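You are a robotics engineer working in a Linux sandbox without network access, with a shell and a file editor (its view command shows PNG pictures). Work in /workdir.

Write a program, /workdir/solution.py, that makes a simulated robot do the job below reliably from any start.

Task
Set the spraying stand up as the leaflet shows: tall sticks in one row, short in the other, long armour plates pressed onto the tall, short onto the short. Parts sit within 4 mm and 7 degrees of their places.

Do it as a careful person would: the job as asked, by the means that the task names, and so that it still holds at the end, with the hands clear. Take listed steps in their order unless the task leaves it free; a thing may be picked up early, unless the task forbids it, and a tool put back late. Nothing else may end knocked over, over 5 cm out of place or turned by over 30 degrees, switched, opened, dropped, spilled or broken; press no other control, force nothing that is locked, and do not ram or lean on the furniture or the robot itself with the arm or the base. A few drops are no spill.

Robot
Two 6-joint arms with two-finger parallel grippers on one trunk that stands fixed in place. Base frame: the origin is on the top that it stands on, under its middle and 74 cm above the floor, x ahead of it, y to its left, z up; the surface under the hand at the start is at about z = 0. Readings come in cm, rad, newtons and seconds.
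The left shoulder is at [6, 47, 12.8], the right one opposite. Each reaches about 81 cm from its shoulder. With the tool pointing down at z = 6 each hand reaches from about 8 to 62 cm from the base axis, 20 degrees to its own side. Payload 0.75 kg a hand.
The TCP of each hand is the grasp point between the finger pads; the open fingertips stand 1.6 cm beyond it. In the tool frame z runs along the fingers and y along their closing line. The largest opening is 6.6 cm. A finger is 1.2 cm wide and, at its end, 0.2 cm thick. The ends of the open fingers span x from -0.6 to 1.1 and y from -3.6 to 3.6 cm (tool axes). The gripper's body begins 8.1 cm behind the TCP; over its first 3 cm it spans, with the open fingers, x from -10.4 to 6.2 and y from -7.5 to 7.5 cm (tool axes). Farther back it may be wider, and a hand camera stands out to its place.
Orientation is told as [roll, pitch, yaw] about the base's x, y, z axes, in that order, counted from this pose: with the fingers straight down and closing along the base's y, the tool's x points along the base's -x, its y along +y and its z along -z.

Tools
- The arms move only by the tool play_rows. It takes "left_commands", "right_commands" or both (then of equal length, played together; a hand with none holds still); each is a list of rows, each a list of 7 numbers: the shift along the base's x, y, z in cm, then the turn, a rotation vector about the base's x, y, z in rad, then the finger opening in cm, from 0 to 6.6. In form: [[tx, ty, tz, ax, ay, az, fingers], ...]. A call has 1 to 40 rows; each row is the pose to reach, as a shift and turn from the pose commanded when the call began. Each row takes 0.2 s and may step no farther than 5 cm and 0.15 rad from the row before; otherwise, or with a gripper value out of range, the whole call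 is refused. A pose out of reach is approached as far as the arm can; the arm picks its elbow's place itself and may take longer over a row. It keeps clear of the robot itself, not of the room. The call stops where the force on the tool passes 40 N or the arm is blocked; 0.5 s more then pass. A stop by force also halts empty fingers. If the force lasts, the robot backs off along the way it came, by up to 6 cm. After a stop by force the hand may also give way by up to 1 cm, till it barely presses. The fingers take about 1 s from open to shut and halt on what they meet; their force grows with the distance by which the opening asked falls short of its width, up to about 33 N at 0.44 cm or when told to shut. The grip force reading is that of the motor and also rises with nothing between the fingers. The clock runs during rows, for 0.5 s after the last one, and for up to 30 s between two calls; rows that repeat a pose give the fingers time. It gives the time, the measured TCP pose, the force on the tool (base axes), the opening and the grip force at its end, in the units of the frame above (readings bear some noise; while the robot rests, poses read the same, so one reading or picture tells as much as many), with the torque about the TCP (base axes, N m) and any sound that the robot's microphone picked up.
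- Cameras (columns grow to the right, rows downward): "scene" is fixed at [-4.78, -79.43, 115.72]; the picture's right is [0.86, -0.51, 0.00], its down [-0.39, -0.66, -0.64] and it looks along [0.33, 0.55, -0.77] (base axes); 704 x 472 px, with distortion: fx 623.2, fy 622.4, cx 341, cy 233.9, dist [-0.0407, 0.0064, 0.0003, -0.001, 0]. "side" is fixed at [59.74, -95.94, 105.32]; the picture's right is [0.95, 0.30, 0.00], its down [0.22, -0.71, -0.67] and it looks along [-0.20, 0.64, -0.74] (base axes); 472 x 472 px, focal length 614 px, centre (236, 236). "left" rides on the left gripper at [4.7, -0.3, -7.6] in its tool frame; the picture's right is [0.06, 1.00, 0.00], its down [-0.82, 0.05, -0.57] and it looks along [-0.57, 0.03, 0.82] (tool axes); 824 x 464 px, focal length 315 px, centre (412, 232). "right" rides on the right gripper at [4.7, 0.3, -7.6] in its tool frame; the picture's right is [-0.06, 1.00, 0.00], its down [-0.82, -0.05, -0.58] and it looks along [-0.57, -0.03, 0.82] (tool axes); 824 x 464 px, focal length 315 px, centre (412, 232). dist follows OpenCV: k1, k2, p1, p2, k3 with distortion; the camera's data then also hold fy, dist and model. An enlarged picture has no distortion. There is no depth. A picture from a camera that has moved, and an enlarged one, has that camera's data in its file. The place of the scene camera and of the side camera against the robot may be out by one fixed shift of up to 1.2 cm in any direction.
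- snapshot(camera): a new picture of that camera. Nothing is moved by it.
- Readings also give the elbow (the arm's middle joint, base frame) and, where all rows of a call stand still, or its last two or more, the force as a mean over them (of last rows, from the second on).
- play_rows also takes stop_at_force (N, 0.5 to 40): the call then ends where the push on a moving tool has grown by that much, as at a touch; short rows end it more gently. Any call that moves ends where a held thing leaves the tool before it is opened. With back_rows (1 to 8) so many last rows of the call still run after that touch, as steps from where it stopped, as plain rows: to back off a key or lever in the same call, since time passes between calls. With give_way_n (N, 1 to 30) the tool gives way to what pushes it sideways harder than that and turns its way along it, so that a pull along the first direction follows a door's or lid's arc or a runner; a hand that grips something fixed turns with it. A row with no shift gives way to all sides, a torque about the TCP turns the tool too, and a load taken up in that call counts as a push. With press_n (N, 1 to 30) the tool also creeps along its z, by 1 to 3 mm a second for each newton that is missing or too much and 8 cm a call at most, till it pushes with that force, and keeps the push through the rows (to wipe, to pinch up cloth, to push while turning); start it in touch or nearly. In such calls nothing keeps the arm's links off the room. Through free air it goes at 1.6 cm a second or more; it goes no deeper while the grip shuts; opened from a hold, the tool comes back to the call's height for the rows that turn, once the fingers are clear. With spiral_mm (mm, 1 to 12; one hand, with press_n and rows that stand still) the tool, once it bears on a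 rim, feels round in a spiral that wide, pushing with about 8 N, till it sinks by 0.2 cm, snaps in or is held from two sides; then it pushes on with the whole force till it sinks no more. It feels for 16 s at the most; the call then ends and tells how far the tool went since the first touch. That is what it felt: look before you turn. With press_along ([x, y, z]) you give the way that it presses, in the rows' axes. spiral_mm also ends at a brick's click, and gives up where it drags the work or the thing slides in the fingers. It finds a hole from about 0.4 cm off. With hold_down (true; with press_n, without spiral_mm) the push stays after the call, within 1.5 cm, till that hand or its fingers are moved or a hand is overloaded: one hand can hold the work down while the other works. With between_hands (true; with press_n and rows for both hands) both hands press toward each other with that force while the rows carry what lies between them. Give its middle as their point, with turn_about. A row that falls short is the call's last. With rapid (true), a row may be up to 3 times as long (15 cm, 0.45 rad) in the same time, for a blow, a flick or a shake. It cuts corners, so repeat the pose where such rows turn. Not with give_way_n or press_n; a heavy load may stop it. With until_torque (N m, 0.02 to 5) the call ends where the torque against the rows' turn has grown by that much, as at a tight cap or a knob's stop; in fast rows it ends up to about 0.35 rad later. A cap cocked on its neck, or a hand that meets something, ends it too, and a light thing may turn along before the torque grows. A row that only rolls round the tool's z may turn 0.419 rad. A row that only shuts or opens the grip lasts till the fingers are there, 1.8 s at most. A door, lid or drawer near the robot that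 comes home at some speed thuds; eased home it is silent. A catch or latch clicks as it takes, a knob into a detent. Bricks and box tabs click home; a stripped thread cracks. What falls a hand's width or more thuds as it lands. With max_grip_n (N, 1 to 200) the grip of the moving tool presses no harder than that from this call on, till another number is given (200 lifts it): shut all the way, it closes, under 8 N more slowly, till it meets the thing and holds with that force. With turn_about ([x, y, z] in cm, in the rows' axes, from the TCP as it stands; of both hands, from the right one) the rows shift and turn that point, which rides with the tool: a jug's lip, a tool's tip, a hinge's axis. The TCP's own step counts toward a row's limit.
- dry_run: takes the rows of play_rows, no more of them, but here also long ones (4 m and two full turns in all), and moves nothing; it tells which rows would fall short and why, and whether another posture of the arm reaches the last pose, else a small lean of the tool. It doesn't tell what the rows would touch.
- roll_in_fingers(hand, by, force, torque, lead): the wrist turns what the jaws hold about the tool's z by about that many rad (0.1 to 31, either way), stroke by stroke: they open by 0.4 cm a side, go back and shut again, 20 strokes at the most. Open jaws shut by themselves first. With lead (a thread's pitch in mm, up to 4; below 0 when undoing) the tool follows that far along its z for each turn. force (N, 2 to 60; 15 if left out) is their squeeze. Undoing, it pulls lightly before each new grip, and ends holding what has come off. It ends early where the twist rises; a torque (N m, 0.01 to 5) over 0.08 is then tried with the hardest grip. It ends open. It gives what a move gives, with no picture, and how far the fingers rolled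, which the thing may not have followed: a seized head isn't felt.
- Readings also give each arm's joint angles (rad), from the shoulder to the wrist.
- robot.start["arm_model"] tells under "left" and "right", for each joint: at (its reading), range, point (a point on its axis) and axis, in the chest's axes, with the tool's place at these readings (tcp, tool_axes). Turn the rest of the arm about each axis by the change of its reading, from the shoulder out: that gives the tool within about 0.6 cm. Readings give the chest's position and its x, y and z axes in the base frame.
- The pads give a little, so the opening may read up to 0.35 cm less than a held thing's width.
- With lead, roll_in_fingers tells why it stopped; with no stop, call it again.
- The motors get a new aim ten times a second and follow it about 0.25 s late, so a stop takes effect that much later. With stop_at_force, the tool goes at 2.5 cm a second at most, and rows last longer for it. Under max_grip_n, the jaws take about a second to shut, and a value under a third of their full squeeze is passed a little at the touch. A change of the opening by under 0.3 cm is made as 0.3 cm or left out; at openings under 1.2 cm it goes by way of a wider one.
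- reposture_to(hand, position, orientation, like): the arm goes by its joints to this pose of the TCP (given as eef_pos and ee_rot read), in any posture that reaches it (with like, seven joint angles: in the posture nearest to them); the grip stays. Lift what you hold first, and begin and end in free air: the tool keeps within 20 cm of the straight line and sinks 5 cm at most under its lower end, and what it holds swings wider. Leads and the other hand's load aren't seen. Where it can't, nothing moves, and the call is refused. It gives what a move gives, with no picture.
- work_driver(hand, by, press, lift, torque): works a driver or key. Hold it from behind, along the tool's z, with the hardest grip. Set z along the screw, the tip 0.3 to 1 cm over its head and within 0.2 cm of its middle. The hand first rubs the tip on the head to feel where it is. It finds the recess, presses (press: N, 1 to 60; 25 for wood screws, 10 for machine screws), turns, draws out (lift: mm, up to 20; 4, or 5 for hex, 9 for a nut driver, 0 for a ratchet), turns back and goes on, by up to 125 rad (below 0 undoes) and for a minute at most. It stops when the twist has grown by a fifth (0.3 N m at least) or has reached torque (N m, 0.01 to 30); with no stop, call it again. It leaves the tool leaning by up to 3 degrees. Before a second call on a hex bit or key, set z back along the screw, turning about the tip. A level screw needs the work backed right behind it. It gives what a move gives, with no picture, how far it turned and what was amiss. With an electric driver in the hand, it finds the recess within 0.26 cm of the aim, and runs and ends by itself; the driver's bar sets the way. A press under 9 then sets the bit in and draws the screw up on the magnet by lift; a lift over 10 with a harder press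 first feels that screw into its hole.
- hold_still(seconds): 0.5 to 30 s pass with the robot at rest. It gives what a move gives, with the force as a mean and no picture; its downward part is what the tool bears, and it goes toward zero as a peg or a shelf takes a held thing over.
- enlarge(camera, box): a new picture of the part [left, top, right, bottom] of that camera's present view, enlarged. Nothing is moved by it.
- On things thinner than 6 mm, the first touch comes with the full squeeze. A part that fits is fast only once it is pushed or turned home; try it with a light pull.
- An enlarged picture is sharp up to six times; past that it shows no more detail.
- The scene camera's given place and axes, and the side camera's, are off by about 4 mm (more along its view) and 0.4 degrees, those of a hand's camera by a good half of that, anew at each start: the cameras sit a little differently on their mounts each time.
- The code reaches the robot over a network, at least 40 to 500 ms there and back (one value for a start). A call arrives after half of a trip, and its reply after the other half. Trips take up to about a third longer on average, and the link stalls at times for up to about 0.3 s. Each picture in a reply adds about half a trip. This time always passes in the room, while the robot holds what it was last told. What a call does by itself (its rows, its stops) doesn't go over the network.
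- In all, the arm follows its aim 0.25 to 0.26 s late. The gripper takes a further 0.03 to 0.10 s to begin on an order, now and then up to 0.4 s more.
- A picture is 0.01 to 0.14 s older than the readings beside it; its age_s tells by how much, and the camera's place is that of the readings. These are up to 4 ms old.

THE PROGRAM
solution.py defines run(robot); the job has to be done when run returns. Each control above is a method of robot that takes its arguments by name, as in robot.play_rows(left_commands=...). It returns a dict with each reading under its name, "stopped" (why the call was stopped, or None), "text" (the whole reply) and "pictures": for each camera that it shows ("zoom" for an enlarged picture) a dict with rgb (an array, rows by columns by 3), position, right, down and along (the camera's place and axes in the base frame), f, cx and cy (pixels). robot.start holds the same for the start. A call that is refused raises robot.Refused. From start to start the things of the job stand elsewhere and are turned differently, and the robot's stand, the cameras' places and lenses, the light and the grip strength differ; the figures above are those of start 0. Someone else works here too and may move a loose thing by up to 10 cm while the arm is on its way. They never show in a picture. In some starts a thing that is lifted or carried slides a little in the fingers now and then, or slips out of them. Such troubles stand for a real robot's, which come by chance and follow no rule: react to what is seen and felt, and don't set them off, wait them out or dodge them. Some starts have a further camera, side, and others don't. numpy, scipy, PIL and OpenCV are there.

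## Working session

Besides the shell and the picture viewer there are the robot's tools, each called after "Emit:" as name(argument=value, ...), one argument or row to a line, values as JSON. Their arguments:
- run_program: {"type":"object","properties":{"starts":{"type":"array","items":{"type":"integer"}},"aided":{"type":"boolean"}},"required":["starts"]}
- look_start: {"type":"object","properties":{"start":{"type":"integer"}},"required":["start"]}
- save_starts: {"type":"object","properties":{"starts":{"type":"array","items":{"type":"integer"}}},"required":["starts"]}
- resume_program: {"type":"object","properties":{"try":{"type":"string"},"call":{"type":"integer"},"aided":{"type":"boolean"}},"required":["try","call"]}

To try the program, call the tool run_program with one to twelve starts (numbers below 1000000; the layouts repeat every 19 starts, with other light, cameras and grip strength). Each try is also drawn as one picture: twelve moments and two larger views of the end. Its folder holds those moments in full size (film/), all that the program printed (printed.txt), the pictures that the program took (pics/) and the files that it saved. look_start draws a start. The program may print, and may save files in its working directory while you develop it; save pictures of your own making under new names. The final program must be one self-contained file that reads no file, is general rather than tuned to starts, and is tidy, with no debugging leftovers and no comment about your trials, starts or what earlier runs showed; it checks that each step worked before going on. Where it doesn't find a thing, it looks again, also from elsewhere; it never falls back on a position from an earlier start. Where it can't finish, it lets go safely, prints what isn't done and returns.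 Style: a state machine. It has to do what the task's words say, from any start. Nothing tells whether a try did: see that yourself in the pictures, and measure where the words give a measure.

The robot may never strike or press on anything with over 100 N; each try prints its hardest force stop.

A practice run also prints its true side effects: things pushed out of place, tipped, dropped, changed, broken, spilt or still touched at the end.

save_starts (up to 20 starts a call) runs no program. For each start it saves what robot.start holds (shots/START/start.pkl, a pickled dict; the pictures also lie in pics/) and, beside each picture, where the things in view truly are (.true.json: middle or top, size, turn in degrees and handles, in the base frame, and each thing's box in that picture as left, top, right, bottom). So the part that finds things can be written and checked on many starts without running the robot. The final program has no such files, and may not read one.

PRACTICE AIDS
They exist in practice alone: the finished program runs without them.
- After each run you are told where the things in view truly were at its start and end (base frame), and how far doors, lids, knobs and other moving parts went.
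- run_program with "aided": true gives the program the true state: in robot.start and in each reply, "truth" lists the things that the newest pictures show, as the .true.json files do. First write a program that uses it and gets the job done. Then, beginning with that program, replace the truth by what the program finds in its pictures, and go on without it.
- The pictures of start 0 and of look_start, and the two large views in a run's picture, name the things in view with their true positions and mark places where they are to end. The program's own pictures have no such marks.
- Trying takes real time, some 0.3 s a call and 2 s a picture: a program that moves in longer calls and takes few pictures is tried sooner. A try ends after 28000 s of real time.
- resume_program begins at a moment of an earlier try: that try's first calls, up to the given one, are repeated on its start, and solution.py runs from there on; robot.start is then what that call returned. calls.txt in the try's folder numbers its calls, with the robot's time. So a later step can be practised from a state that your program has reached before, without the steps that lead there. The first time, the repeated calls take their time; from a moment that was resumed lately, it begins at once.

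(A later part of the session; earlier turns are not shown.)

```bash
cd /workdir && cat src/10_head.py src/50_things.py
```

```text
"""Sets up the spraying stand: tall sticks, long plates, short sticks, short plates.

The arms are calibrated as they work, from what the hand cameras see of the
mat's grid and the stand's rings. Every part is located, picked, measured in
the fingers, put in its place and then checked in a new picture.
Lengths are in cm, angles in rad; poses are 4 x 4 matrices in the base frame.
"""
import collections
import copy
import enum
import itertools
from dataclasses import dataclass, field

import cv2
import numpy as np
from numpy.linalg import inv
from scipy.ndimage import gaussian_filter1d
from scipy.sparse import coo_matrix
from scipy.sparse.csgraph import dijkstra
from scipy.spatial.transform import Rotation

DEG = np.pi / 180
PIXEL_CENTRE = 0.5
EX, EY, EZ = np.eye(3)
CORNERS = np.array(list(itertools.product((-1, 1), repeat=3)))
LATTICE = np.mgrid[-1:1:9j, -1:1:5j, -1:1:9j].reshape(3, -1).T

# Sizes of the things on the table.
MAT_HALF = np.array([15.0, 40.0])
MAT_TOP = 0.8
GRID_STEP = 5.0
GRID_MARGIN = 2.0
LABEL = np.array([[x, y, MAT_TOP] for x in (-15.1, -13.2) for y in (21.5, 37.7)])
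STAND_HALF = np.array([5.8, 11.3])
STAND_TOP = 3.2
HOLE_PITCH = 5.4
RING_RADIUS = 0.78
RACK_HALF = np.array([1.8, 10.0, 0.95])
RACK_TOP = 2.7
RACK_HOLES = np.array([[0, y, RACK_HALF[2]] for y in (-7.5, -2.5, 2.5, 7.5)])
LEAFLET_WIDTH, LEAFLET_LENGTH, LEAFLET_SLOPE = 42.5, 28.0, 56 * DEG
HOLES = np.array([[row * HOLE_PITCH / 2, col * HOLE_PITCH / 2, STAND_TOP]
                  for row in (1, -1) for col in (-3, -1, 1, 3)])


class Trouble(Exception):
    """A step did not work; the state machine decides what to do about it."""


# ---------------------------------------------------------------- geometry

def unit(v):
    v = np.asarray(v, float)
    return v / np.maximum(np.linalg.norm(v, axis=-1, keepdims=True), 1e-12)


def rot(vector):
    return Rotation.from_rotvec(vector).as_matrix()


def rotvec(matrix):
    return Rotation.from_matrix(matrix).as_rotvec()


def pose(position=(0, 0, 0), rotation=None):
    T = np.eye(4)
    T[:3, 3] = position
    if rotation is not None:
        T[:3, :3] = rotation
    return T


def flat_pose(x, y, yaw, z=0.0):
    return pose((x, y, z), rot(EZ * yaw))


def apply(T, points):
    return np.asarray(points, float) @ T[:3, :3].T + T[:3, 3]


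def shifted(T, shift):
    T = np.array(T)
    T[..., :3, 3] += shift
    return T


def backed(T, distance):
    """Tool poses drawn back along their fingers."""
    return shifted(T, -distance * T[..., :3, 2])


def nudged(T, step):
    """T shifted by step[:3] and turned by step[3:], both in its own axes."""
    return T @ pose(step[:3], rot(step[3:]))


def offset(A, B):
    """The step that nudges A onto B."""
    D = inv(A) @ B
    return np.r_[D[:3, 3], rotvec(D[:3, :3])]


def is_near(A, B, distance, angle):
    step = offset(A, B)
    return np.linalg.norm(step[:3]) < distance and np.linalg.norm(step[3:]) < angle


def angle_between(a, b):
    return float(np.arccos(np.clip(unit(a) @ unit(b), -1, 1)))


def angle_about(axis, a, b):
    """Signed angle about axis from a to b; a and b may be stacks of vectors."""
    a = a - (a @ axis)[..., None] * axis
    b = b - (b @ axis)[..., None] * axis
    return np.arctan2(np.cross(a, b) @ axis, np.sum(a * b, -1))


def wrap(angle):
    return (angle + np.pi) % (2 * np.pi) - np.pi


def ramp(value, low, high):
    return np.clip((value - low) / (high - low), 0, 1)


def orthonormal(columns):
    u, _, v = np.linalg.svd(np.array(columns, float).T)
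    return u @ v


def camera_pose(picture):
    return pose(picture["position"], orthonormal([picture[key] for key in ("right", "down", "along")]))


def tool_rotation(yaw, lean=0.0):
    """Fingers down, then leant towards the heading yaw; the camera trails behind."""
    return rot(EZ * yaw) @ rot(-EY * lean) @ np.diag([-1.0, 1.0, -1.0])


# ------------------------------------------------------------------- things

STEEP, PLUMB = np.cos(45 * DEG), np.cos(8 * DEG)


def enter_box(origin, rays, half):
    """How far along each ray a box is entered, inf for a miss; all in the box's axes."""
    rays = np.where(np.abs(rays) < 1e-9, 1e-9, rays)
    a, b = (-half - origin) / rays, (half - origin) / rays
    near, far = np.minimum(a, b).max(-1), np.maximum(a, b).min(-1)
    return np.where((near <= far) & (near > 0), near, np.inf)


class Solids:
    """Boxes, each a pose and half sizes, to keep clear of and to hide things."""
    FAR = 7.0

    def __init__(self, boxes):
        self.boxes = [(T, np.asarray(half, float)) for T, half in boxes]

    def distance(self, points):
        """From each point to the nearest box, up to FAR; negative inside."""
        flat = points.reshape(-1, 3)
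        low, high = np.fmin.reduce(flat) - self.FAR, np.fmax.reduce(flat) + self.FAR
        nearest = np.full(len(flat), self.FAR)
        for T, half in self.boxes:
            extent = np.abs(T[:3, :3]) @ half
            if np.all(T[:3, 3] + extent > low) and np.all(T[:3, 3] - extent < high):
                x, y, z = np.abs(T[:3, :3].T @ (flat - T[:3, 3]).T) - half[:, None]
                outside = np.sqrt(np.maximum(x, 0) ** 2 + np.maximum(y, 0) ** 2 + np.maximum(z, 0) ** 2)
                nearest = np.minimum(nearest, outside + np.minimum(np.maximum(np.maximum(x, y), z), 0))
        return nearest.reshape(points.shape[:-1])

    def hit(self, origin, rays):
        return np.min([enter_box((origin - T[:3, 3]) @ T[:3, :3], rays @ T[:3, :3], half)
                       for T, half in self.boxes], 0)

    def height(self, points):
        """The height of the topmost surface at these places."""
        return 50 - self.hit(points * [1, 1, 0] + 50 * EZ, -EZ)


def grasp(point, yaw, lean, depth):
    """The tool's pose when a point lies between the pads, so far behind the fingertips."""
    R = tool_rotation(yaw * DEG, lean * DEG)
    return pose(point - R @ (TIPS - depth * EZ), R)


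class Grasps:
    """Ways to hold a part: tool poses in its axes, widths, costs, and which will do for mounting it."""

    def __init__(self, rows):
        self.tools, self.widths, self.costs, self.firm = map(np.array, zip(*rows))


class Stick:
    """A painting stick along its z: peg, coloured body, collar, pointed pin."""
    RADIUS, PEG, COLLAR, PIN, CAUGHT = 0.6, 1.6, 0.3, 1.0, 0.45
    SYMMETRIES = np.array([flat_pose(0, 0, turn * DEG) for turn in range(0, 360, 15)])
    RESTS, SETTLING = [rot(EY * 90 * DEG)], [0]
    STRAY = 0.0

    def __init__(self, name, length, colour):
        self.name, self.colour = name, colour
        self.half = np.array([self.RADIUS, self.RADIUS, length / 2])
        self.low, self.high = self.PEG - length / 2, length / 2 - self.PIN - self.COLLAR
        self.seat = -self.low
        self.hull = np.vstack([circle(z * EZ, self.RADIUS, 8)[0] for z in (self.low, self.high)])
        self.balls = np.array([[0, 0, z, self.RADIUS] for z in np.linspace(0.5 - length / 2, length / 2 - 0.5, 9)])
        width, body = 2 * self.RADIUS, self.high - self.low
        high = [(grasp((self.high - drop) * EZ, 0, lean, 0.95), width,
                 0.1 * drop + ramp((body - drop) * np.sin(lean * DEG), 3.6, 5.0) + 0.3 * (lean < 10), True)
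                for lean in (5, 15, 24, 32, 39, 46, 53) for drop in (1.3, 2.4)]
        by_tips = [(grasp((self.high - 2.4) * EZ, 0, lean, 0.15), width, 1.5, lean < 70)
                   for lean in (-45, -38, 52, 60, 67, 90)]
        anywhere = [(grasp(z * EZ, 0, lean, 0.15), width, 3.0, False)
                    for z in np.linspace(self.low + 0.35, self.high - 0.3, 6) for lean in range(40, 141, 10)]
        askew = [(pose(z * EZ, rot(EX * twist * DEG)) @ grasp(np.zeros(3), 0, lean, 0.2), width + 0.15, 5.0, False)
                 for z in np.linspace(self.low + 1.2, self.high - 1.2, 3) for lean in (70, 90, 110)
                 for twist in (-16, 16)]
        self.grasps = Grasps(high + by_tips + anywhere + askew)

    @staticmethod
    def end_on(T, eye):
        """Whether too little of the body shows from there."""
        return abs(unit(eye - T[:3, 3]) @ T[:3, 2]) > np.cos(14 * DEG)

    def depth(self, T):
        """How far it reaches down from its middle."""
        return max(abs(T[2, 2]) * self.half[2], 0.7 * abs(T[2, 2]) * self.half[2] + self.RADIUS)

    @staticmethod
    def _along(axis):
        side = unit(np.cross(EZ, axis))
        return np.c_[np.cross(side, axis), side, axis]

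    def levelled(self, R):
        return self._along(unit(R[:, 2] * [1, 1, 0]))

    @staticmethod
    def oddness(T):
        return 2.0 * (STEEP < T[2, 2] < PLUMB)

    def core(self, T):
        return apply(T, segment(self.low * EZ, self.high * EZ, 0.5)[0])

    def outline(self, eye):
        """Points on the coloured body's outline as seen from eye, their tangents and outward directions."""
        heading = np.arctan2(eye[1], eye[0])
        grazing = np.arccos(self.RADIUS / max(np.hypot(eye[0], eye[1]), self.RADIUS))
        pieces = []
        for angle in (heading - grazing, heading + grazing):
            outward = rot(EZ * angle) @ EX
            points, tangents = segment(self.low * EZ, self.high * EZ, 0.3)
            pieces.append((points + self.RADIUS * outward, tangents, np.tile(outward, (len(points), 1))))
        for z, end in ((self.low, -1), (self.high, 1)):
            far_side = end < 0 and eye[2] < z
            outward = rot(np.outer(heading + np.pi * far_side + np.linspace(-1, 1, 7), EZ)) @ EX
            pieces.append((z * EZ + self.RADIUS * outward, np.cross(EZ, outward), np.tile(end * EZ, (7, 1))))
        return stacked(pieces)

    def presence(self, view, T):
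        """How much of the body's visible length shows its colour, in the middle or beside a gleam."""
        core, across = self.core(T), np.outer((-0.42, 0, 0.42), unit(np.cross(T[:3, 2], T[:3, 3] - view.eye)))
        visible = view.shows(core)
        return view.colour_at(self.colour, core + across[:, None]).max(0) @ visible / max(visible.sum(), 1)

    def shows_in(self, view, T):
        return self.presence(view, T) > 0.45

    def _mismatches(self, view, centres, axes):
        """For each pose: low where the body alone has its colour, the collar is white and the peg is of brass."""
        body = np.linspace(self.low + 0.25, self.high - 0.25, 9)
        probes = np.array([(z, y, 1) for z in body for y in (-0.35, 0.35)]
                          + [(z, y, 0) for z in body for y in (-0.9, 0.9)]
                          + [(z, y, 0) for z in (self.low - 0.5, self.low - 1, self.high + 0.4, self.high + 0.8)
                             for y in (-0.48, 0.48)])
        across = unit(np.cross(axes, centres - view.eye))
        points = centres[:, None] + probes[:, :1] * axes[:, None] + probes[:, 1:2] * across[:, None]
        coloured = view.colour_at(self.colour, points)
        costs = np.where(probes[:, 2] > 0, 1 - 2 * coloured, coloured) * view.shows(points)
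        collars = centres + (self.high + self.COLLAR / 2) * axes + self.RADIUS * np.cross(axes, across)
        pegs = centres[:, None] + (self.low - np.c_[[0.5, 0.9, 1.3]]) * axes[:, None]
        ends = 2 * view.colour_at("grey", collars) + view.colour_at("yellow", pegs).sum(1)
        return (costs.sum(1) - ends) / (2 * len(body))

    def mismatch(self, view, T):
        return self._mismatches(view, T[None, :3, 3], T[None, :3, 2])[0]

    def _lying(self, places, grounds):
        """Middles and axes of sticks laid on the ground at these x, y and headings."""
        pitches = np.arange(-36, 37, 3)[:, None] * DEG
        spans = np.linspace(-1, 1, 15) * (self.half[2] - 0.1)
        z = spans / np.cos(pitches)
        radii = np.select([np.abs(z) > self.half[2], (z > self.low) & (z < self.high)], [-np.inf, self.RADIUS], 0.25)
        headings = rot(np.outer(places[:, 2], EZ)) @ EX
        floors = grounds.height(places[:, None] + spans[:, None] * headings[:, None])
        heights = (floors[:, None] + radii - spans * np.tan(pitches)).max(-1)
        pitch = pitches[(heights + 0.3 * np.abs(pitches.T)).argmin(1)]
        return np.c_[places[:, :2], heights.min(1)], np.cos(pitch) * headings + np.sin(pitch) * EZ

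    def guesses(self, view, point, grounds):
        """The two poses, one for each way round, in which a stick that lies near this point fits the view best."""
        random = np.random.default_rng(0)
        places = point * [1, 1, 0] + random.uniform(-1, 1, (3000, 3)) * (self.half[2], self.half[2], np.pi)
        for spread in (0.6, 0.25, 0.1, 0):
            centres, axes = self._lying(places, grounds)
            order = np.argsort(self._mismatches(view, centres, axes))
            places = np.repeat(places[order[:12]], 40, 0) + random.normal(0, spread, (480, 3)) * (1, 1, 0.25)
            places[::2, 2] += np.pi
        other = order[np.argmax(axes[order] @ axes[order[0]] < 0)]
        return [pose(centres[k], self._along(axes[k])) for k in (order[0], other)]

    def _best_of(self, view, tips, axes):
        k = np.argmin(self._mismatches(view, tips + self.half[2] * axes, axes))
        side = unit(np.cross(axes[k], EX))
        return pose(tips[k] + self.half[2] * axes[k], np.c_[np.cross(side, axes[k]), side, axes[k]])

    def guess_on_peg(self, view, point, grounds):
        """The pose that fits best if the stick stands on its peg, between the camera and this point."""
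        back = unit((view.eye - point) * [1, 1, 0])
        way = min(np.linalg.norm((view.eye - point)[:2]), 12.0)
        tips = point + np.mgrid[-0.6:way:0.15, -0.6:0.7:0.2].reshape(2, -1).T @ [back, np.cross(EZ, back)]
        tips[:, 2] = grounds.height(tips)
        return self._best_of(view, tips, np.tile(EZ, (len(tips), 1)))

    def guess_in_hole(self, view, holes):
        """The pose that fits best if the stick stands in one of these holes, or leans with its peg's tip in it."""
        axes = np.vstack([EZ] + [np.c_[np.sin(tilt) * compass(60), np.full(60, np.cos(tilt))]
                                 for tilt in np.arange(15, 43, 3) * DEG])
        depths = np.where(axes[:, 2:] < 1, self.CAUGHT, self.PEG)
        return self._best_of(view, np.vstack([hole - depths * axes for hole in holes]), np.tile(axes, (len(holes), 1)))


class Plate:
    """An armour plate: a channel along its x, open towards -z, with a round socket in its middle."""
    WALL, SOCKET = 0.2, 0.66
    ATTITUDES = [rot(axis * angle * DEG) for axis, angle in
                 ((EX, 0), (EX, 90), (EX, -90), (EX, 180), (EY, 90), (EY, -90))]
    SYMMETRIES = np.array([flat_pose(0, 0, turn * DEG) for turn in (0, 180)])
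    RESTS, SETTLING = ATTITUDES[:2], [0, -15 * DEG, 15 * DEG]
    STRAY = 0.6
    colour = "grey"

    def __init__(self, name, length, stick):
        self.name, self.stick = name, stick
        self.half = x, y, z = np.array([length / 2, 0.9, 0.65])
        self.seat = stick.seat + stick.high + stick.COLLAR + z
        self.hull = CORNERS * self.half
        self.balls = np.array([[a, b, 0, z] for a in np.linspace(0.5 - x, x - 0.5, 5) for b in (-0.35, 0.35)])
        leans, depths = np.arange(-180, 180, 7.5), (0.45, 0.3, 0.15, -0.1)
        across = [(grasp(np.zeros(3), 0, lean, depth), 2 * y, 2 * (0.45 - depth), abs(lean) < 50 and depth > 0)
                  for lean in leans for depth in depths]
        endwise = [(grasp(np.zeros(3), 90, lean, depth), length, 2 * (0.45 - depth) + 0.8, False)
                   for lean in leans for depth in depths]
        flatwise = [(pose(rotation=side) @ grasp(np.zeros(3), 0, lean, depth), 2 * z, 1.4 - 2 * depth, False)
                    for side in self.ATTITUDES[1:3] for lean in leans[np.abs(leans) < 61] for depth in depths[:3:2]]
        self.grasps = Grasps(across + endwise + flatwise)
        t, inner, roof = self.WALL / 2, y - self.WALL, z - self.WALL
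        self.pieces = Solids([(pose((0, 0, z - t)), (x, y, t)), (pose((0, y - t, 0)), (x, t, z)),
                              (pose((0, t - y, 0)), (x, t, z))]
                             + [(flat_pose(0, 0, turn * DEG), (0.95 * self.SOCKET, 0.25, z)) for turn in (0, 45, -45)])
        profile = np.array([[0, -y, z], [0, y, z], [0, y, -z], [0, inner, -z], [0, inner, roof],
                            [0, -inner, roof], [0, -inner, -z], [0, -y, -z]])
        normals = np.cross(EX, unit(np.roll(profile, -1, 0) - profile))
        lines = [(profile[k] - x * EX, profile[k] + x * EX, normals[k] + normals[k - 1], k < 2, k not in (3, 6))
                 for k in (0, 1, 2, 3, 6, 7)]
        lines += [(profile[k] + end, profile[(k + 1) % 8] + end, normals[k] + unit(end), False, k in (0, 1, 7))
                  for k in range(8) for end in (x * EX, -x * EX)]
        pieces = [(*circle(-z * EZ, self.SOCKET, 14)[:2], np.tile(-EZ, (14, 1)), *np.zeros((2, 14), bool))]
        for a, b, outward, *flags in lines:
            points, tangents = segment(a, b, 0.25)
            each = (len(points), 1)
            pieces.append((points, tangents, np.tile(unit(outward), each), *np.tile(flags, each).T))
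        *self.edges, self.creases, self.outer = stacked(pieces)

    @staticmethod
    def end_on(T, eye):
        return False

    def depth(self, T):
        return np.abs(T[2, :3]) @ self.half

    @staticmethod
    def levelled(R):
        """The nearest attitude in which it lies flat on one of its faces."""
        up = R[:, np.abs(R[2]).argmax()]
        up = up * np.sign(up[2])
        return rot(np.cross(up, EZ) / np.sinc(angle_between(up, EZ) / np.pi)) @ R

    @staticmethod
    def oddness(T):
        """How seldom a plate lies so."""
        return float(T[2, 2] < 0.99) + float(T[2, 2] < -0.5) + 2.0 * (abs(T[2, 0]) > 0.7)

    def core(self, T):
        """Points on the face that lies uppermost, where the light shows its colour."""
        axis = np.abs(T[2, :3]).argmax()
        points = np.mgrid[-0.8:0.8:5j, -0.6:0.6:3j, -0.6:0.6:3j].reshape(3, -1).T
        points[:, axis] = np.sign(T[2, axis])
        return apply(T, points * self.half)

    def _clear(self, eye):
        """For each edge point, how far beyond it the sight goes on, as a share of its distance."""
        points, _, outward = self.edges
        return self.pieces.hit(eye, points + 0.03 * outward - eye) - 1

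    def outline(self, eye):
        """Points on the outline and the outer creases as seen from eye, their tangents and outward directions."""
        beyond = self._clear(eye)
        return [column[np.isinf(beyond) | (self.creases & (beyond > 0))] for column in self.edges]

    def presence(self, view, T):
        return view.colour_at(self.colour, self.core(T)).mean()

    def shows_in(self, view, T):
        """Whether the upper face is grey and has edges all round."""
        axis = np.abs(T[2, :3]).argmax()
        corners = np.insert([(-1, -1), (1, -1), (1, 1), (-1, 1)], axis, np.sign(T[2, axis]), axis=1)
        corners = apply(T, corners * self.half)
        points, tangents = stacked(segment(a, b, 0.25) for a, b in zip(corners, np.roll(corners, 1, 0)))
        plain = view.contrast(points, tangents, round(0.05 * view.scale_at(T[:3, 3])) + 1)[view.shows(points)]
        return self.presence(view, T) > 0.6 and plain.sum() > 0.75 * len(plain)

    def _wrong_face(self, view, T):
        """Above zero where a smooth face shows in place of the socket, or the other way round."""
        facing = np.sign(apply(inv(T), view.eye)[2])
        along = np.linspace(-1, 1, 21)
        points = apply(T, [[(x, y, facing * self.half[2]) for x in along] for y in np.linspace(-0.55, 0.55, 7)])
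        pixels = view.project(points)
        if not view.shows(points).all():
            return 0.0
        light = np.log(sample(view.rgb, pixels).mean(2) / 256 + 12)
        light = light - light.mean(1, keepdims=True) - np.outer(light @ along / (along @ along), along)
        across, (dx, dy) = pixels[-1, 10] - pixels[0, 10], unit(pixels[3, -1] - pixels[3, 0])
        return facing * (ramp(light.std(), 0.03, 0.1) - 0.5) * ramp(abs(across @ (dy, -dx)), 2.5, 6)

    def mismatch(self, view, T):
        """Low where the edges that should show do so, the plate covers no ground and nothing round it is grey."""
        scale, eye = view.scale_at(T[:3, 3]), apply(inv(T), view.eye)
        step = max(1, int(scale / 10))
        grey, mat, wood, dark, free, bare = (view.masks[name][::step, ::step] / 255
                                             for name in ("grey", "mat", "wood", "dark", "free", "bare"))
        covered = np.isfinite(self.pieces.hit(eye, view.rays(view.pixel_grid(step)) @ T[:3, :3]))
        area = np.sum(np.where(covered, np.maximum(mat, wood) * (1 - dark), grey * bare) * free) * (step / scale) ** 2
        points, tangents = (column[self.outer & (self._clear(eye) > 0)] for column in self.edges[:2])
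        points, tangents = apply(T, points), tangents @ T[:3, :3].T
        lengths = np.linalg.norm(view.project(points + 0.25 * tangents) - view.project(points), axis=1) / scale
        edges = np.nansum((0.6 - view.contrast(points, tangents, round(0.02 * scale))) * lengths * view.shows(points))
        return area / 8 + 0.05 * edges + 0.25 * self._wrong_face(view, T)


TALL_STICK, SHORT_STICK = Stick("tall stick", 9.9, "red"), Stick("short stick", 6.9, "yellow")
LONG_PLATE, SHORT_PLATE = Plate("long plate", 4.4, TALL_STICK), Plate("short plate", 3.0, SHORT_STICK)
# The leaflet's steps: each kind of part, and the holes of the stand that it goes to.
STEPS = {TALL_STICK: range(0, 4), LONG_PLATE: range(0, 4), SHORT_STICK: range(4, 8), SHORT_PLATE: range(4, 8)}


@dataclass(eq=False)
class Part:
    kind: object
    T: np.ndarray
    sights: list = field(default_factory=list)
    failures: float = 0
    home: bool = False

    @property
    def centre(self):
        return self.T[:3, 3]

    @property
    def upright(self):
        return self.T[2, 2] > STEEP

    @property
    def best_scale(self):
        """Pixels for each cm in the closest sight of it."""
        return max((sight.scale_at(self.centre) for sight in self.sights), default=0.0)


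@dataclass(eq=False)
class Place:
    """A pose in which a part rests or is to rest: on the ground, in a hole, or mounted for good."""
    T: np.ndarray
    in_hole: bool = False
    mount: tuple = None
    part: Part = None


@dataclass
class Fit:
    """A part's fitted pose; seen and found are shares of its outline in the first view."""
    kind: object
    T: np.ndarray
    seen: float
    found: float


def closest_twin(kind, T, other):
    """Of the poses in which the part looks as in T, the one that is turned least from the other."""
    twins = T @ kind.SYMMETRIES
    return twins[np.einsum("nij,ij->n", twins[:, :3, :3], other[:3, :3]).argmax()]


def fit_pose(kind, start, views, frame, sigma, reaches=(0.5, 0.25, 0.12)):
    """Fits a part's outline to the views; it may leave start by about sigma, told in the axes of frame."""
    R, step, T = frame[:3, :3], np.zeros(6), start
    seen = found = 0.0
    for reach in reaches:
        marks = []
        for view in views:
            local, tangents, outward = kind.outline(apply(inv(T), view.eye))
            use = view.shows(apply(T, local))
            scale = view.scale_at(T[:3, 3])
            hits, normals, pixels = view.trace(apply(T, local[use]), tangents[use] @ T[:3, :3].T,
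                                               outward[use] @ T[:3, :3].T, kind.colour,
                                               max(2, round(reach * scale)), kind.STRAY)
            marks.append((view, local[use][hits], normals, pixels, scale, use))
        for narrowing in (0.7, 0.4, 0.3):
            information, pull = np.diag(1 / np.square(sigma)), -step / np.square(sigma)
            for view, local, normals, pixels, scale, use in marks[::-1]:
                points = apply(T, local)
                misses = np.nan_to_num(np.sum((pixels - view.project(points)) * normals, 1), nan=99)
                G = np.nan_to_num(view.gradient(points, normals))
                A = np.c_[G @ R, np.cross(points - frame[:3, 3] - R @ step[:3], G) @ R]
                weighted = A.T * robust_weights(misses, max(narrowing * reach * scale, 1.5)) / (1 + 0.03 * scale) ** 2
                information, pull = information + weighted @ A, pull + weighted @ misses
                seen, found = use.mean(), np.sum(np.abs(misses) < 1 + 0.035 * scale) / max(use.sum(), 1)
            step = step + np.linalg.solve(information, pull)
            T = nudged(frame, step) @ inv(frame) @ start
    return Fit(kind, T, seen, found)


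def guesses_from_blob(view, blob, ground, tilt, kinds):
    """Poses of plates on the ground, tilted so, that would give a blob about this outline: each with its error."""
    directions = compass(16)
    extent = (blob @ directions.T).max(0) + 0.5
    middle = (blob.min(0) + blob.max(0)) / 2
    turns = tilt @ rot(np.outer(np.arange(0, 180, 6) * DEG, EZ))
    for kind in kinds:
        for attitude in kind.ATTITUDES:
            rotations = turns @ attitude
            heights = ground + np.abs(rotations[:, 2]) @ kind.half
            centres = np.array([view.on_level(middle, z) for z in heights])
            upper = kind.hull[kind.hull @ attitude[2] > 0]
            for hull in (kind.hull, upper):
                gaps = extent - (view.project(hull @ rotations.swapaxes(1, 2) + centres[:, None]) @ directions.T).max(1)
                shifts = gaps @ directions / 8
                errors = np.nan_to_num(np.abs(gaps - shifts @ directions.T).mean(1), nan=1e3)
                k = errors.argmin()
                T = pose(view.on_level(middle + shifts[k], heights[k]), rotations[k])
                yield errors[k] / view.scale_at(centres[k]), kind, T


def find_rack(views, mat, kind):
    """The pose of the rack in which these sticks stand, or None."""
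    scale = 4
    low, high = mat[:2, 3] - MAT_HALF - 3, mat[:2, 3] + MAT_HALF + 3
    levels = RACK_TOP + np.linspace(0.6, kind.high - kind.low - 0.6, 4)
    votes = np.min([sum(top_view(view, kind.colour, z, low, high, scale) for view in views)
                    / (0.7 + sum(top_view(view, "free", z, low, high, scale) for view in views)) for z in levels], 0)
    votes = cv2.GaussianBlur(votes, (0, 0), 1.5)
    peaks = np.argwhere((votes > 0.25) & (votes == cv2.dilate(votes, np.ones((21, 21))))) / scale + low
    best = (0.0, None)
    for a, b in itertools.combinations(peaks, 2):
        if abs(np.linalg.norm(b - a) - np.ptp(RACK_HOLES[:, 1])) < 1:
            rack = flat_pose(*(a + b) / 2, np.arctan2(a[0] - b[0], b[1] - a[1]), RACK_TOP - RACK_HALF[2])
            score = sample(votes, (apply(rack, RACK_HOLES)[:, :2] - low)[:, ::-1] * scale).mean()
            best = max(best, (score, rack), key=lambda entry: entry[0])
    return best[1] if best[0] > 0.3 else None


def find_leaflet(views, mat):
    """The pose of the middle of the leaflet's foot, or None."""
    scale = 3
    low, high = mat[:2, 3] + [MAT_HALF[0] - 3, -55], mat[:2, 3] + [MAT_HALF[0] + 25, 55]
    paper, wood, blue, free = (sum(top_view(view, name, 0.3, low, high, scale) for view in views)
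                               for name in ("grey", "wood", "mat", "free"))

    def shape(x, y):
        beyond = np.maximum(-x, np.abs(y) - LEAFLET_WIDTH / 2)
        return np.clip(-beyond * scale, -1, 1) * (np.abs(beyond) < 2) * (x < 6)

    contrast = (paper - 3 * wood - 3 * blue).clip(-free, free) / (free + 0.3)
    return match_shape(contrast, low, scale, (12, 28), np.arange(-15, 15.1, 0.5) * DEG, shape)
```

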